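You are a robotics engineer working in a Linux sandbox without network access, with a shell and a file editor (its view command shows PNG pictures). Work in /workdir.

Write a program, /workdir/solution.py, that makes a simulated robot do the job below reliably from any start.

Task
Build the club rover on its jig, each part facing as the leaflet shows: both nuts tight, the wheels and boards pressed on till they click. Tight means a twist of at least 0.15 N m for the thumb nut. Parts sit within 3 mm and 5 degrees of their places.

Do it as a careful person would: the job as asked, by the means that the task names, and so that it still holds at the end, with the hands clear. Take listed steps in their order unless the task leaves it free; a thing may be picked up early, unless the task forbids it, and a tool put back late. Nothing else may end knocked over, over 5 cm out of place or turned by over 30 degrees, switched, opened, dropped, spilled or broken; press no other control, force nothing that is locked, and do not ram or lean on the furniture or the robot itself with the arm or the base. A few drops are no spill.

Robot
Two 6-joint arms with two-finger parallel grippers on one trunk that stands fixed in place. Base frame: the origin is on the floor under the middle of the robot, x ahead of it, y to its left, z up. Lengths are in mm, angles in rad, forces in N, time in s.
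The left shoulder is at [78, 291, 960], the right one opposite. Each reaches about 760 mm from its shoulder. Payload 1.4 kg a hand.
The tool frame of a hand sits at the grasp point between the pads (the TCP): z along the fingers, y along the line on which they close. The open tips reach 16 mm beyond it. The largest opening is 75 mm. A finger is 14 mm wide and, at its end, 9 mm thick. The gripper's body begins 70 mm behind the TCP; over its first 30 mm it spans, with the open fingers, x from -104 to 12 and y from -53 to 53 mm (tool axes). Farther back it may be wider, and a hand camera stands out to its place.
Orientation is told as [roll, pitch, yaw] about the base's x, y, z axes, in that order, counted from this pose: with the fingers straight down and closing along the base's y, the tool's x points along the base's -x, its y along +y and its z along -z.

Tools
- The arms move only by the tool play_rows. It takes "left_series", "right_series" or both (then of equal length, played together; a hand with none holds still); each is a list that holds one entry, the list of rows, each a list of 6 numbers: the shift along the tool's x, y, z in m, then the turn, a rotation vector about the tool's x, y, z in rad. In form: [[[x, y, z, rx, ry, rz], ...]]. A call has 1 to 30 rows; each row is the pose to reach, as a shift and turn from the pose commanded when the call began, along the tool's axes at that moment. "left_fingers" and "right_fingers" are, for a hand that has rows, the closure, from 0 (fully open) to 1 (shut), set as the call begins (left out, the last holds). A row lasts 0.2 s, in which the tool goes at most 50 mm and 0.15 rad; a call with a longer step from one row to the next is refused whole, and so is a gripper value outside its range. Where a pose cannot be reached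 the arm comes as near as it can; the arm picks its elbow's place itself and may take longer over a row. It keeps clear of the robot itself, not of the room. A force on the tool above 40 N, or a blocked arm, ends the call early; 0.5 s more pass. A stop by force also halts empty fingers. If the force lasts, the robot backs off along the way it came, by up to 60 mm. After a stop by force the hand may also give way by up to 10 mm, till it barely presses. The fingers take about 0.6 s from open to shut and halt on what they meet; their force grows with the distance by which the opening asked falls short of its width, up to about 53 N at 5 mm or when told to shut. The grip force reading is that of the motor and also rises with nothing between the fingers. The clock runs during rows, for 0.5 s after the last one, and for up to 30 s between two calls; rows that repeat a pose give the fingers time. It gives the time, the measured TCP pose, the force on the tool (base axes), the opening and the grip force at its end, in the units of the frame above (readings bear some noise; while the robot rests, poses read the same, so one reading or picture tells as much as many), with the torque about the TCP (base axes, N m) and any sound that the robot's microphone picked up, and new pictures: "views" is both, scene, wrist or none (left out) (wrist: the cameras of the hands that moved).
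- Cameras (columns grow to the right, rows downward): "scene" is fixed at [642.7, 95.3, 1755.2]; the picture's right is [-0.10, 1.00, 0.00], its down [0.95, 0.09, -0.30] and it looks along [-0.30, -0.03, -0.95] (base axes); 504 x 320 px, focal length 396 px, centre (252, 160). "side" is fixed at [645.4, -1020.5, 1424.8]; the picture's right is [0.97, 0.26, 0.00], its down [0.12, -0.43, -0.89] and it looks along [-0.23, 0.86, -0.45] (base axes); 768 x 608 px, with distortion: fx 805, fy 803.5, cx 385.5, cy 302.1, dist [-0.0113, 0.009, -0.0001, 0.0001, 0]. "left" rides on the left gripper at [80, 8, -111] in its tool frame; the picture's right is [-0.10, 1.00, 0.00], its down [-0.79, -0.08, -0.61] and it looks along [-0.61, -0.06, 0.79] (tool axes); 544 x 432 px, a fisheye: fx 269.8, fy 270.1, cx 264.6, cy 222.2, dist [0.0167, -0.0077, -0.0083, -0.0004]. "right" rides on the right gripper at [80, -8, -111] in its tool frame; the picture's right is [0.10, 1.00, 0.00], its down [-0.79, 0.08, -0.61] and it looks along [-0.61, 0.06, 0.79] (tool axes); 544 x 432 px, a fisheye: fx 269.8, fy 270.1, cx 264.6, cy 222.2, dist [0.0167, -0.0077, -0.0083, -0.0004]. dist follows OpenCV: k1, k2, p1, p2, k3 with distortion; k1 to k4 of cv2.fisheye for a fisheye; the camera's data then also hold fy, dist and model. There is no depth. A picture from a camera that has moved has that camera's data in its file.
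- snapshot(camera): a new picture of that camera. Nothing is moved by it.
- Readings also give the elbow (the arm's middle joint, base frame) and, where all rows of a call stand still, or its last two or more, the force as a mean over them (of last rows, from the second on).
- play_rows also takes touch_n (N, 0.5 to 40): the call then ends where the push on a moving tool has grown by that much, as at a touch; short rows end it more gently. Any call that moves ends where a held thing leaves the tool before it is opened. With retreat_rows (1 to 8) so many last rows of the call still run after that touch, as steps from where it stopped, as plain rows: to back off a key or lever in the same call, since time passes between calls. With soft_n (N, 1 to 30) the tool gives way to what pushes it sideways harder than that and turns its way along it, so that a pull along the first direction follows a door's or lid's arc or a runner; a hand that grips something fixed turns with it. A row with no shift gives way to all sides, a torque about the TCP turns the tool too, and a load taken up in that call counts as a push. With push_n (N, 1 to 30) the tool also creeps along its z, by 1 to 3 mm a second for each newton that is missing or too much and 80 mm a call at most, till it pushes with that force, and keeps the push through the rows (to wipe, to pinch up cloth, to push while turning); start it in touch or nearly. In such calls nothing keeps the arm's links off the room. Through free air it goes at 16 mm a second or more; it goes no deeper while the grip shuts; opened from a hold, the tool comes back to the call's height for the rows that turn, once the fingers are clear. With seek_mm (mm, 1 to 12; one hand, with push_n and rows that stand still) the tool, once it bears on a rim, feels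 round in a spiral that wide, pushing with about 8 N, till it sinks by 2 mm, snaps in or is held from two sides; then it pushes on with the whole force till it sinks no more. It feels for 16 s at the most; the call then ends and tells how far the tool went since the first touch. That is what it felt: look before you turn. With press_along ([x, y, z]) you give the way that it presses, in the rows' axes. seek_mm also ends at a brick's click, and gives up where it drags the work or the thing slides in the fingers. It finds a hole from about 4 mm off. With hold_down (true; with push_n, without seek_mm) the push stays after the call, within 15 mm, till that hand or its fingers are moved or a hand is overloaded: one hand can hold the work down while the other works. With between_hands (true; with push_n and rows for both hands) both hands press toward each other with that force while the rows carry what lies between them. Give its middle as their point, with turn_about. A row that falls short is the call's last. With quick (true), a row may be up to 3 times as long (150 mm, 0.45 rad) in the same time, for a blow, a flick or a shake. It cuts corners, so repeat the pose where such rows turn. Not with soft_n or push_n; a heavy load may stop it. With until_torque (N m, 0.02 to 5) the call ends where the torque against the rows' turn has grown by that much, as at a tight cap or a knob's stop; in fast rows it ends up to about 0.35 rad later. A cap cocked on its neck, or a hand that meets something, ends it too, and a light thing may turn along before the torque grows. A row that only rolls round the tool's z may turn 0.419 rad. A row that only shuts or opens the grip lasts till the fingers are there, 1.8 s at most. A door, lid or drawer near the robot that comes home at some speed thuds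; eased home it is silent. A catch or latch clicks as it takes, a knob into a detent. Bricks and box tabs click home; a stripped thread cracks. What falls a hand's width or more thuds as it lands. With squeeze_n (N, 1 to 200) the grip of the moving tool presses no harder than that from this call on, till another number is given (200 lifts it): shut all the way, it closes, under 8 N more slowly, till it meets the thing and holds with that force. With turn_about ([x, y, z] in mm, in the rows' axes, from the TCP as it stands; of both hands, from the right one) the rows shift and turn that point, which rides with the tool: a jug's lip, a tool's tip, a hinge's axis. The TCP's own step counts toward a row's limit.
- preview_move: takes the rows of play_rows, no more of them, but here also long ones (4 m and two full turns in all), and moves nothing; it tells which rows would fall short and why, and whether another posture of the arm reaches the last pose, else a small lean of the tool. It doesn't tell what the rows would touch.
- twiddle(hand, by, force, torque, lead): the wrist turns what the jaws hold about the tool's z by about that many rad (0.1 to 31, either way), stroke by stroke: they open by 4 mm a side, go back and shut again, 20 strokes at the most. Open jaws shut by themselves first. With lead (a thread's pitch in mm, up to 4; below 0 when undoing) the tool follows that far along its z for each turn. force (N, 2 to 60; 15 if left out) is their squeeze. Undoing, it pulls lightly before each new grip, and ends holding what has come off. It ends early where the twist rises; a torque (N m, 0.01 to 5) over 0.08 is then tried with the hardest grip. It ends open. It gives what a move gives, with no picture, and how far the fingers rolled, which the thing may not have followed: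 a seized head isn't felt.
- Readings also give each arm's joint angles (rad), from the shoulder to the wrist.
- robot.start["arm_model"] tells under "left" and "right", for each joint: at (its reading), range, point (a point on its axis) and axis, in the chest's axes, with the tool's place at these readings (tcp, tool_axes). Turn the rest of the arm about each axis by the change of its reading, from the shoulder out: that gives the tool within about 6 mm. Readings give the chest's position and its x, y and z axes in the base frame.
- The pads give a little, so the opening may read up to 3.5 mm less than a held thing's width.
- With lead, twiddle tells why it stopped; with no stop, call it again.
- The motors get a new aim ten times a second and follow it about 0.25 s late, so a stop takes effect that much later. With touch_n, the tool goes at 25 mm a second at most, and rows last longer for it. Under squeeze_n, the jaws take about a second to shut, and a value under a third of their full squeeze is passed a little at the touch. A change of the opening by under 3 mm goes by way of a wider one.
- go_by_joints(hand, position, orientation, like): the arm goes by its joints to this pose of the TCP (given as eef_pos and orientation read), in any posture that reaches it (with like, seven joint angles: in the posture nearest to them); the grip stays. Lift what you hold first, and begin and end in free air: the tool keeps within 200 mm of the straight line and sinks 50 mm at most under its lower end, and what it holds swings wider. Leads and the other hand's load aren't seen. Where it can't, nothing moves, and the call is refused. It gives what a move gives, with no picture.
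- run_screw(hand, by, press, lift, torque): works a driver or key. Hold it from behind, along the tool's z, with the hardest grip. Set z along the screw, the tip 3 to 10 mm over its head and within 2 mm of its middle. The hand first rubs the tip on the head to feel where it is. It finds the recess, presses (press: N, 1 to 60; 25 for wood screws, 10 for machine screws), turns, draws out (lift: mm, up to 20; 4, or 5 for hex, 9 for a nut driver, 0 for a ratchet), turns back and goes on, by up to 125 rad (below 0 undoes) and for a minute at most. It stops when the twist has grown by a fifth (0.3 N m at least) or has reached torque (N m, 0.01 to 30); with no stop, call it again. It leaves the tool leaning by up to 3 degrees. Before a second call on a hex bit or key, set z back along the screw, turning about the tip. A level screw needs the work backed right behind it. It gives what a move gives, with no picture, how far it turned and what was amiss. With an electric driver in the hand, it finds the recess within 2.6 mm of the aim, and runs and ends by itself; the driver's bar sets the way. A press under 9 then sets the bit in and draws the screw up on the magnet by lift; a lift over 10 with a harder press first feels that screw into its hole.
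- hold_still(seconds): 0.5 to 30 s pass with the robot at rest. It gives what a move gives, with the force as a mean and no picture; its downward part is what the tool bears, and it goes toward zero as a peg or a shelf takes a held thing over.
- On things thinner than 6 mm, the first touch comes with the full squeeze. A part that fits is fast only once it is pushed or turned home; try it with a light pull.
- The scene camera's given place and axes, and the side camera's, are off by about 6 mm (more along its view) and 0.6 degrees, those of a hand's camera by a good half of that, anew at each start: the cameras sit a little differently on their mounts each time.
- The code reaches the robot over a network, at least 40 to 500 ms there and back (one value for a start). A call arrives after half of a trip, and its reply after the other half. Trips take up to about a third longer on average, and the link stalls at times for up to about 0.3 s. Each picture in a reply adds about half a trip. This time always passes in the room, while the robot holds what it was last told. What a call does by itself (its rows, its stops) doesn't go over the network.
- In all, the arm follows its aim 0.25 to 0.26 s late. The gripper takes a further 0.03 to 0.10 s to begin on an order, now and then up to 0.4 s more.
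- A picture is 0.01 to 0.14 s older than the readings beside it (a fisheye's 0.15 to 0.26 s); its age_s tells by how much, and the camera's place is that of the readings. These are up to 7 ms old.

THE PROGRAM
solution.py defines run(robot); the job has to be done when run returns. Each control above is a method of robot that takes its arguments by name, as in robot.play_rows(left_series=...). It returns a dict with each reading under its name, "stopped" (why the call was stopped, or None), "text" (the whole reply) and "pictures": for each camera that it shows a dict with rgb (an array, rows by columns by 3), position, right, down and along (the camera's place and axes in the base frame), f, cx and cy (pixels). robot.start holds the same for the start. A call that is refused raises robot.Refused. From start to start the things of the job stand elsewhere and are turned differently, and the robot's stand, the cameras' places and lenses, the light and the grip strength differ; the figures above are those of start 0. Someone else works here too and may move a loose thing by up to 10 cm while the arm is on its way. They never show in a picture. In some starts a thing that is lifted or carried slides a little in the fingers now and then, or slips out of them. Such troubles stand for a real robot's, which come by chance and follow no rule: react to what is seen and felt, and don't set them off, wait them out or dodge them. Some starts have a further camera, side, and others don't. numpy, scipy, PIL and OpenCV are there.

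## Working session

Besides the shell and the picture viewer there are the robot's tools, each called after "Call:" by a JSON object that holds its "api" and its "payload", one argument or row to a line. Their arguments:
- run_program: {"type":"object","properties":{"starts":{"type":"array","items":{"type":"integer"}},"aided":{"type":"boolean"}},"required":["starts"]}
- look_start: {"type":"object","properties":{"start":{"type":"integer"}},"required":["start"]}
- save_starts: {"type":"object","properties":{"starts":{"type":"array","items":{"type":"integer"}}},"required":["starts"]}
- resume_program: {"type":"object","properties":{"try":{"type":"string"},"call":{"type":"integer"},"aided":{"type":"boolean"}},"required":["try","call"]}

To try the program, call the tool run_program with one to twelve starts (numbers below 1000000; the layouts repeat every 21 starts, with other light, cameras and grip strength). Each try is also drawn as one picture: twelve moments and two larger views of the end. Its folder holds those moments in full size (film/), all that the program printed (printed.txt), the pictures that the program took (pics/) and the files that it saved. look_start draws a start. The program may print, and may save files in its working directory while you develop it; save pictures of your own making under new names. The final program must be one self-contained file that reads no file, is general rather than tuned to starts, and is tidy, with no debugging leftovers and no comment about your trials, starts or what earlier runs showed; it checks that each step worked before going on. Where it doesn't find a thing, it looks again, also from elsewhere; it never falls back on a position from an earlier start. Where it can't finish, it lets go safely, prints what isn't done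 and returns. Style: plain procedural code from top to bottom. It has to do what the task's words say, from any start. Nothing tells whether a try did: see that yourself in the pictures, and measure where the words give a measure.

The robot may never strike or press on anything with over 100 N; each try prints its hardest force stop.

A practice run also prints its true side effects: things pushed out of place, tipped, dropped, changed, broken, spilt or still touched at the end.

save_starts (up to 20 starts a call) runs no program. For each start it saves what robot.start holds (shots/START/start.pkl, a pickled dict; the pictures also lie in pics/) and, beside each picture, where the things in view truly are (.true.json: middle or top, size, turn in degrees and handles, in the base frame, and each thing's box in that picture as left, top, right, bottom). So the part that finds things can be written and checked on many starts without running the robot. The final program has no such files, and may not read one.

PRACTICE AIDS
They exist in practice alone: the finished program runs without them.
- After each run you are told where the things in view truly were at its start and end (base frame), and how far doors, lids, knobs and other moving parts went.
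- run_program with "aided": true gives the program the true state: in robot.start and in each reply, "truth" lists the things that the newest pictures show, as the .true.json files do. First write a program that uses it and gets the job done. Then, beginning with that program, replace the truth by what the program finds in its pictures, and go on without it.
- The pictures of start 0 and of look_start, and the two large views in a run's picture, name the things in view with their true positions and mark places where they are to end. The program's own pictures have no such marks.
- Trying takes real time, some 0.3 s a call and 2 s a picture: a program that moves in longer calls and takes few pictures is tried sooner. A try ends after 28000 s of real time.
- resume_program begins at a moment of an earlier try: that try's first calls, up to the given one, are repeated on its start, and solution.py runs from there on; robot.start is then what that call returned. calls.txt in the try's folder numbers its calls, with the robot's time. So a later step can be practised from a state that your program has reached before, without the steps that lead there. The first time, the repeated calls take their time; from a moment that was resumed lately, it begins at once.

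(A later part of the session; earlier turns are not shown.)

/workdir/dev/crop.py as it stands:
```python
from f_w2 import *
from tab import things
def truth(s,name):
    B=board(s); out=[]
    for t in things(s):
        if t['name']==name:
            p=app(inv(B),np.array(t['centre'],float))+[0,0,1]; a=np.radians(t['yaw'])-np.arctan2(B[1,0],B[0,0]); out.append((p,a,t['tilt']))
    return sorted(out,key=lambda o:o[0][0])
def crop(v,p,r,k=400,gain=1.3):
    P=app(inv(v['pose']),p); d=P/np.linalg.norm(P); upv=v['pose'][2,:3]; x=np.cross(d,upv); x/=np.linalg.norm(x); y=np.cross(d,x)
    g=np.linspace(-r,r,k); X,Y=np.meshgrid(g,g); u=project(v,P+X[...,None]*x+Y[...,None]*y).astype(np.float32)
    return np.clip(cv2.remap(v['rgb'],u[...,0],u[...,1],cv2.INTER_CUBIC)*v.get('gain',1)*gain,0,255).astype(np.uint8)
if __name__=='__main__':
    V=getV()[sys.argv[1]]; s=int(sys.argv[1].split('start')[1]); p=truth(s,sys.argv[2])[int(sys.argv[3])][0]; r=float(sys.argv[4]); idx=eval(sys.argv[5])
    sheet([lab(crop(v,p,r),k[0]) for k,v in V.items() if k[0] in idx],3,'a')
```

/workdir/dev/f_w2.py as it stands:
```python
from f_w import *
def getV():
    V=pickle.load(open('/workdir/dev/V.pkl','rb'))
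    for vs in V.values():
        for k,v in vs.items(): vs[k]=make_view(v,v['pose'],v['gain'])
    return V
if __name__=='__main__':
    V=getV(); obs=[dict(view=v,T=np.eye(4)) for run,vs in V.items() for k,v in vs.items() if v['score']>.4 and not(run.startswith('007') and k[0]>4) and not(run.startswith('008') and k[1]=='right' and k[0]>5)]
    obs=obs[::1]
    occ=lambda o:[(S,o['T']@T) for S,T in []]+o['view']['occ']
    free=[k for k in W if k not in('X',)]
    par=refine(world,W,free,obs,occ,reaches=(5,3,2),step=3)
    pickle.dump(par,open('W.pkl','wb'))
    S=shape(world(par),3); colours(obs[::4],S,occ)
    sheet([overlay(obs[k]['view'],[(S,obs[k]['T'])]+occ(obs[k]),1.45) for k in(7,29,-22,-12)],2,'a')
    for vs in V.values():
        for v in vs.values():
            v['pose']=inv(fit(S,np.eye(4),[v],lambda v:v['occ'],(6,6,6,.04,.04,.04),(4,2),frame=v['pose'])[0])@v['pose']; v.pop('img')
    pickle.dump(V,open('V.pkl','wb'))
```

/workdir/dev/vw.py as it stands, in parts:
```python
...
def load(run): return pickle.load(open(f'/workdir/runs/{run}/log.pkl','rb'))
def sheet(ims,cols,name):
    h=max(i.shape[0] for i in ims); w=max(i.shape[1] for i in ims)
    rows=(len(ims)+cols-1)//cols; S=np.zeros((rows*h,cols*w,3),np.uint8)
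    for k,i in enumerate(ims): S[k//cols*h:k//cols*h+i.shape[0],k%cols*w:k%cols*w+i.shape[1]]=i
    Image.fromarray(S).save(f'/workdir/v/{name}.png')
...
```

View /workdir/v/a.png

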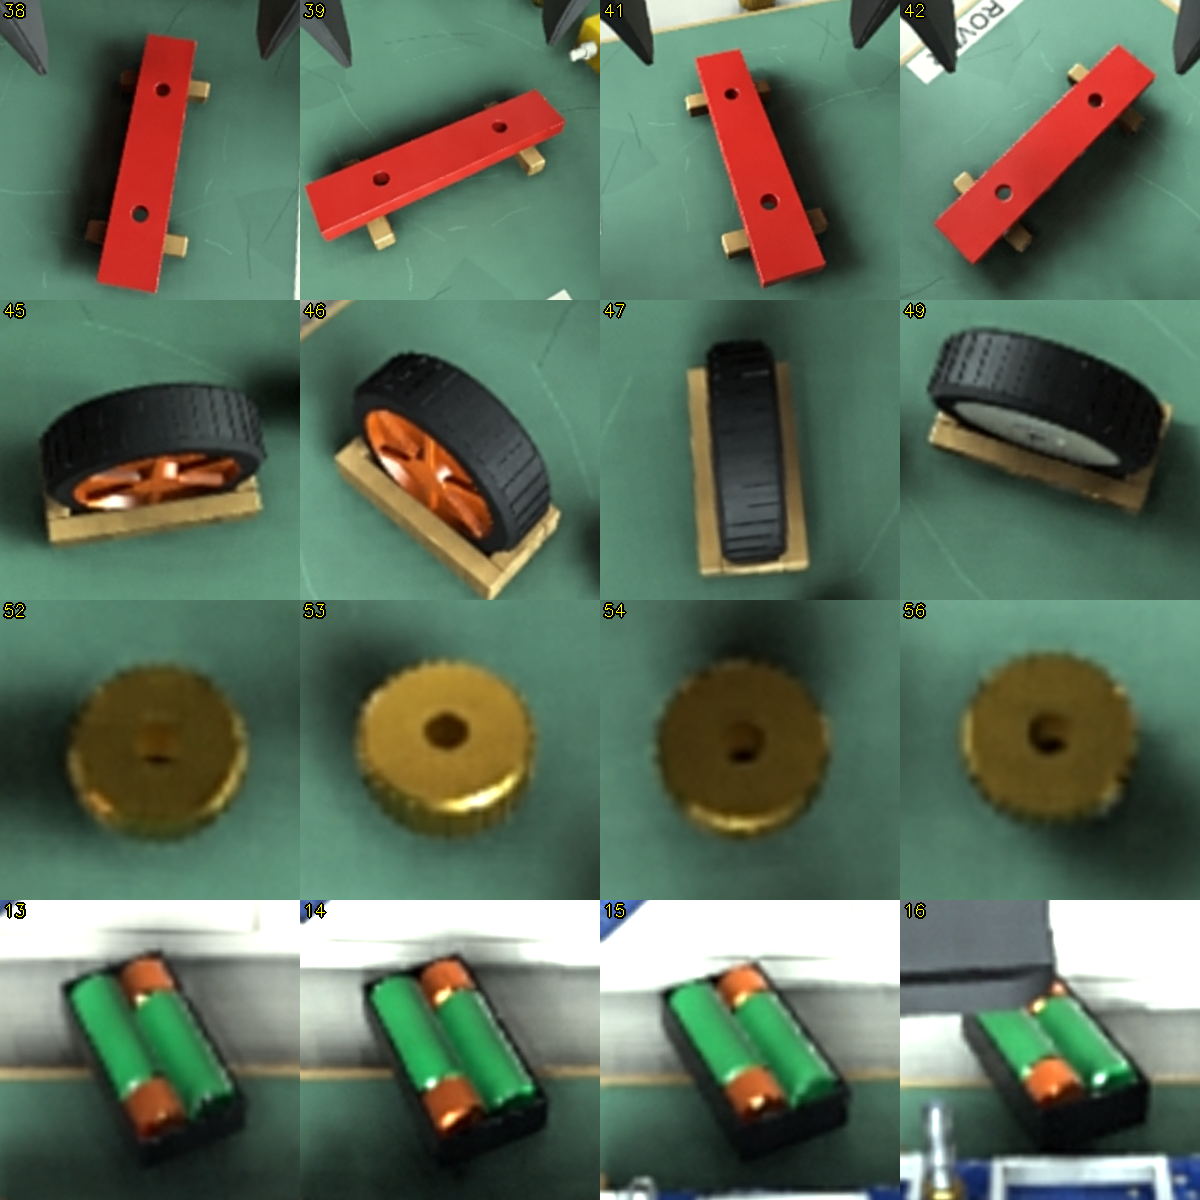

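View /workdir/v/b.png

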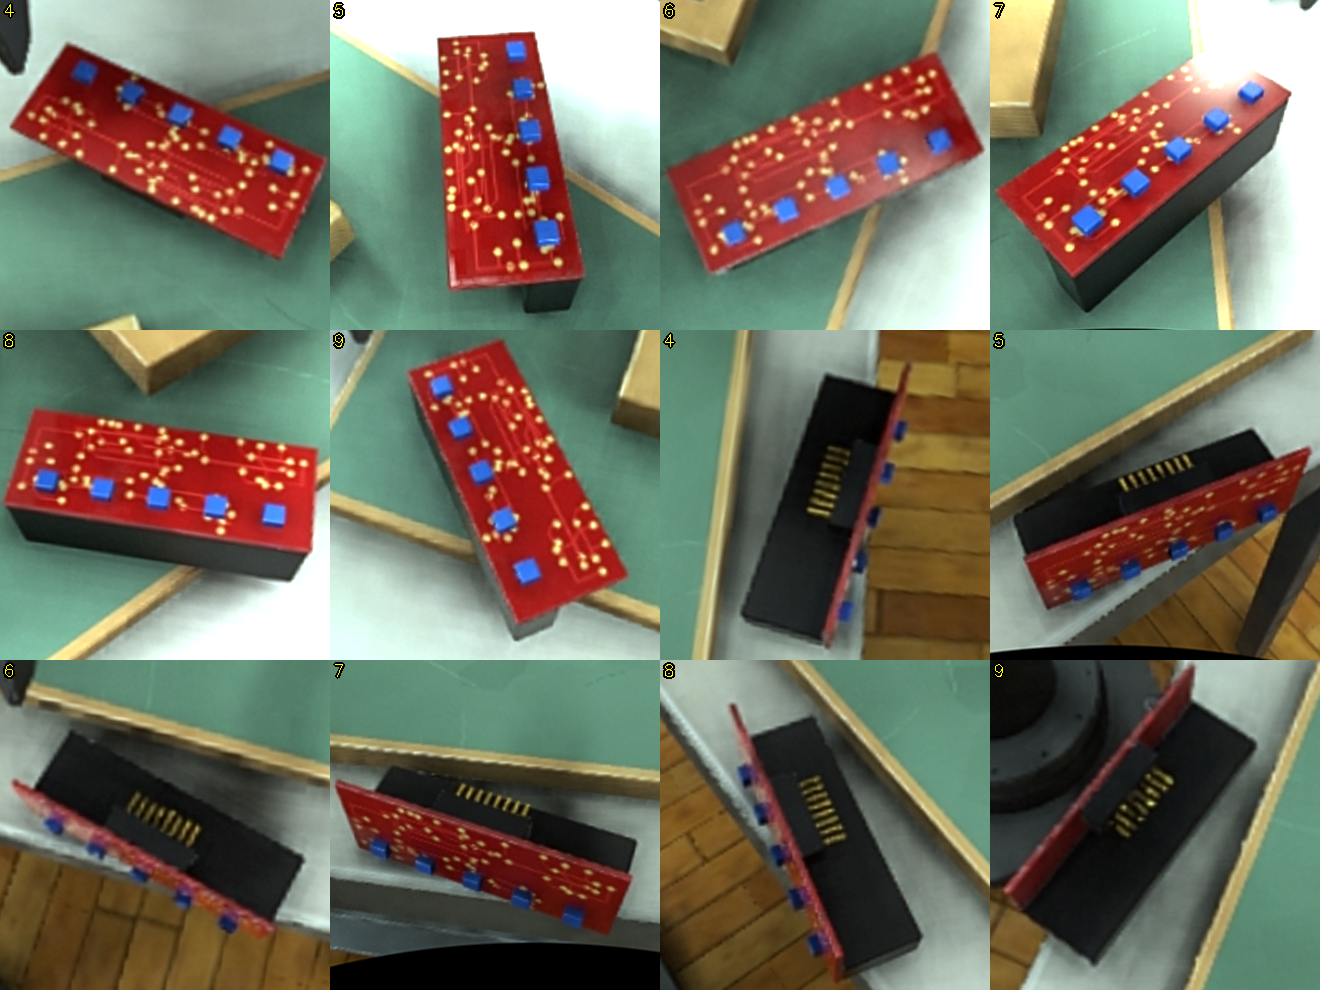

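```bash
cd /workdir/dev; export OMP_NUM_THREADS=1 OPENBLAS_NUM_THREADS=1; cat > c2.py <<'E'
from crop import *
VV=getV()
ims=[]
for run,s,name,r,idx in(('006_start2',2,'controller board',38,(16,17,18,19,20,21)),('006_start8',8,'controller board',38,(14,16,18,19)),('006_start2',2,'sonar module',32,(12,13))):
    p=truth(s,name)[0][0]
    ims+=[lab(crop(VV[run][i,'right'],p,r,330,1.2),i) for i in idx if (i,'right') in VV[run]]
sheet(ims,4,'b')
E
python3 c2.py
```

```text
(no output)
```

View /workdir/v/b.png

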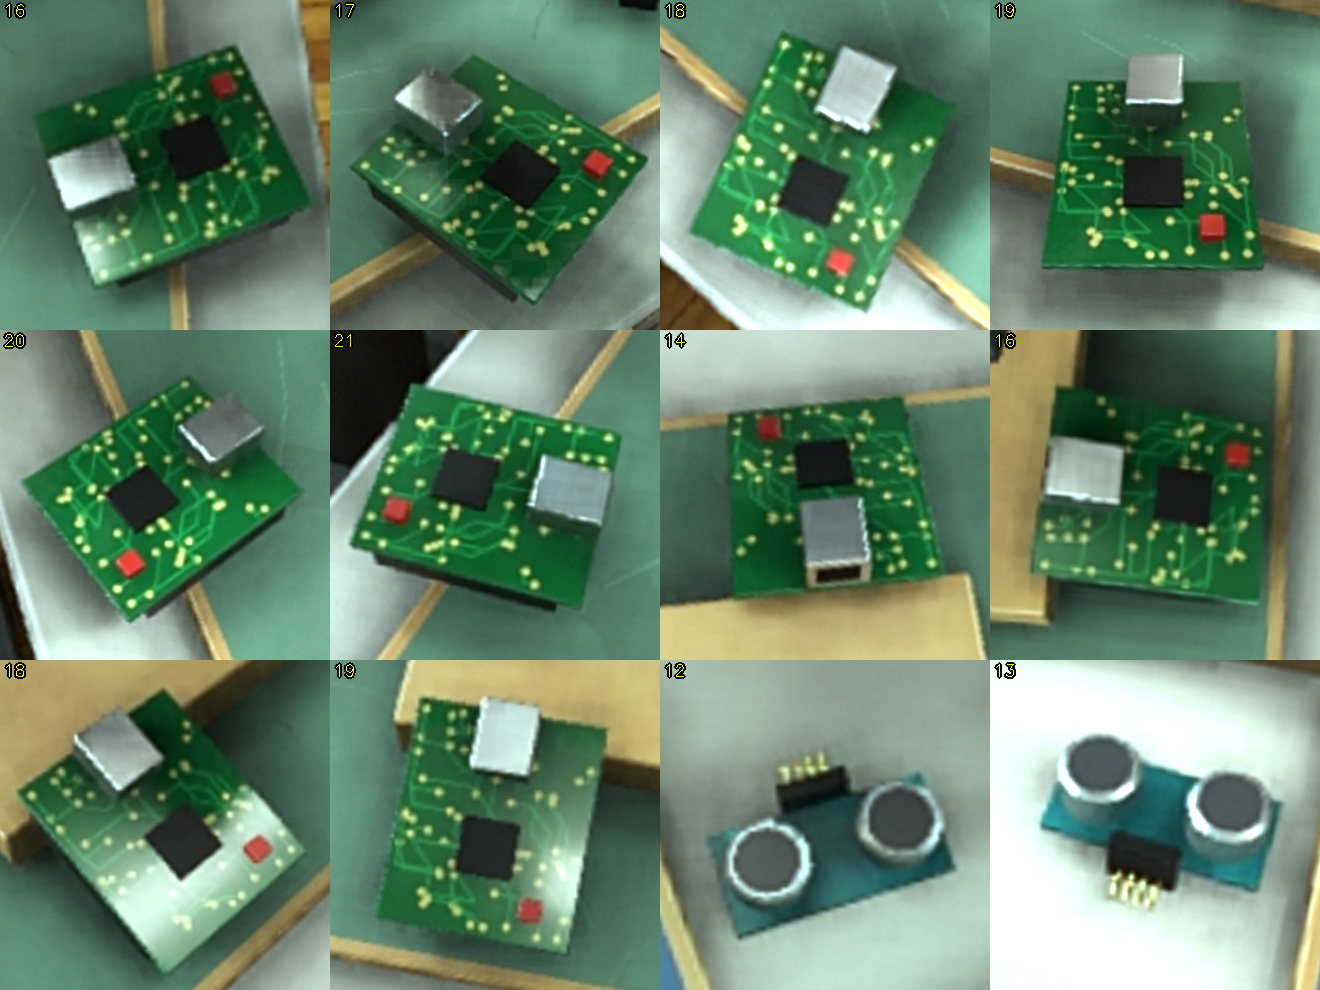

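```bash
cd /workdir/dev; export OMP_NUM_THREADS=1 OPENBLAS_NUM_THREADS=1; python3 -c "
from f_w2 import *
np.set_printoptions(precision=2,suppress=True,linewidth=170)
V=pickle.load(open('V.pkl','rb'))
for r,vs in V.items():
  for h in BASE:
    g=np.array([v['gain'] for k,v in vs.items() if k[1]==h])
    if len(g): print(r,h,len(g),np.percentile(g[:,1],[0,25,50,75,100]),np.median(g/g[:,1:2],0),(g/g[:,1:2]).std(0))
print({k:round(float(v),1) for k,v in pickle.load(open('W.pkl','rb')).items()})
d=pickle.load(open('/workdir/shots/0/start.pkl','rb'))
print(d.keys()); print({k:v for k,v in d['pictures']['left'].items() if k!='rgb'})
"
```

```text
005_start19 left 60 [0.93 1.09 1.28 1.61 2.45] [0.95 1.   0.98] [0.02 0.   0.02]
005_start19 right 1 [1.38 1.38 1.38 1.38 1.38] [1.   1.   0.92] [0. 0. 0.]
006_start2 left 1 [1.19 1.19 1.19 1.19 1.19] [0.85 1.   1.05] [0. 0. 0.]
006_start2 right 15 [0.88 1.06 1.11 1.23 1.45] [0.81 1.   1.07] [0.01 0.   0.01]
006_start8 left 1 [1.07 1.07 1.07 1.07 1.07] [0.91 1.   0.99] [0. 0. 0.]
006_start8 right 13 [0.94 0.97 0.99 1.03 1.35] [0.88 1.   1.  ] [0.01 0.   0.01]
008_start13 left 8 [0.94 0.96 1.   1.05 1.17] [0.89 1.   1.  ] [0.01 0.   0.  ]
008_start13 right 8 [0.97 1.17 1.2  1.25 1.33] [0.92 1.   1.  ] [0.01 0.   0.01]
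007_start11 left 11 [0.78 0.91 0.98 1.   1.52] [0.97 1.   0.94] [0.01 0.   0.  ]
007_start11 right 9 [1.19 1.36 1.41 1.43 1.6 ] [0.95 1.   0.93] [0.   0.   0.01]
{'zm': 751.1, 'X': 360.0, 'Y0': -164.9, 'Y1': 144.9, 'rim': 3.8, 'kx': 260.4, 'kw': 44.5, 'ky0': -79.6, 'ky1': 99.8, 'kz': 766.5, 's1': 61.2, 'sw': 1.3, 'sl': 20.7, 's2': -9.5, 'sl2': 5.4, 's3': -71.7, 'sl3': 10.4, 'jx0': 61.1, 'jx1': 68.6, 'jy0': -49.8, 'jy1': -15.4, 'jz': 773.7, 'ex0': 40.6, 'ex1': 55.0, 'ey0': 87.0, 'ey1': 92.3, 'ez': 773.3, 'fx0': 42.6, 'fx1': 54.9, 'fy0': -93.5, 'fy1': -88.2, 'rx0': 40.6, 'rx1': 55.4, 'wx': 160.8, 'ww': 14.7, 'wy': 65.5, 'wl': 29.1, 'wz': 761.2, 'ax': -260.8, 'ad': 35.1, 'aw': 3.7, 'ay': -80.0, 'al': 19.7, 'az': 758.6, 'tx0': -346.2, 'tx1': -245.5, 'ty0': -159.3, 'ty1': -144.8, 'nx': 366.2, 'ny': 65.9, 'te': -204.3}
dict_keys(['stopped', 'text', 'time_s', 'left_eef_pos', 'left_orientation', 'left_wrist_force', 'left_wrist_torque', 'left_finger_gap', 'left_grip_force', 'left_joint angles', 'left_elbow', 'right_eef_pos', 'right_orientation', 'right_wrist_force', 'right_wrist_torque', 'right_finger_gap', 'right_grip_force', 'right_joint angles', 'right_elbow', 'chest position', 'chest axes', 'pictures', 'arm_model'])
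{'position': array([ 209.2,  176. , 1095.4]), 'right': array([0.1, 1. , 0. ]), 'down': array([ 0.78, -0.08,  0.62]), 'along': array([ 0.61, -0.06, -0.79]), 'f': 269.8, 'cx': 264.6, 'cy': 222.2, 'fy': 270.1, 'dist': array([ 0.02, -0.01, -0.01, -0.  ]), 'model': 'fisheye', 'age_s': 0.183}
```

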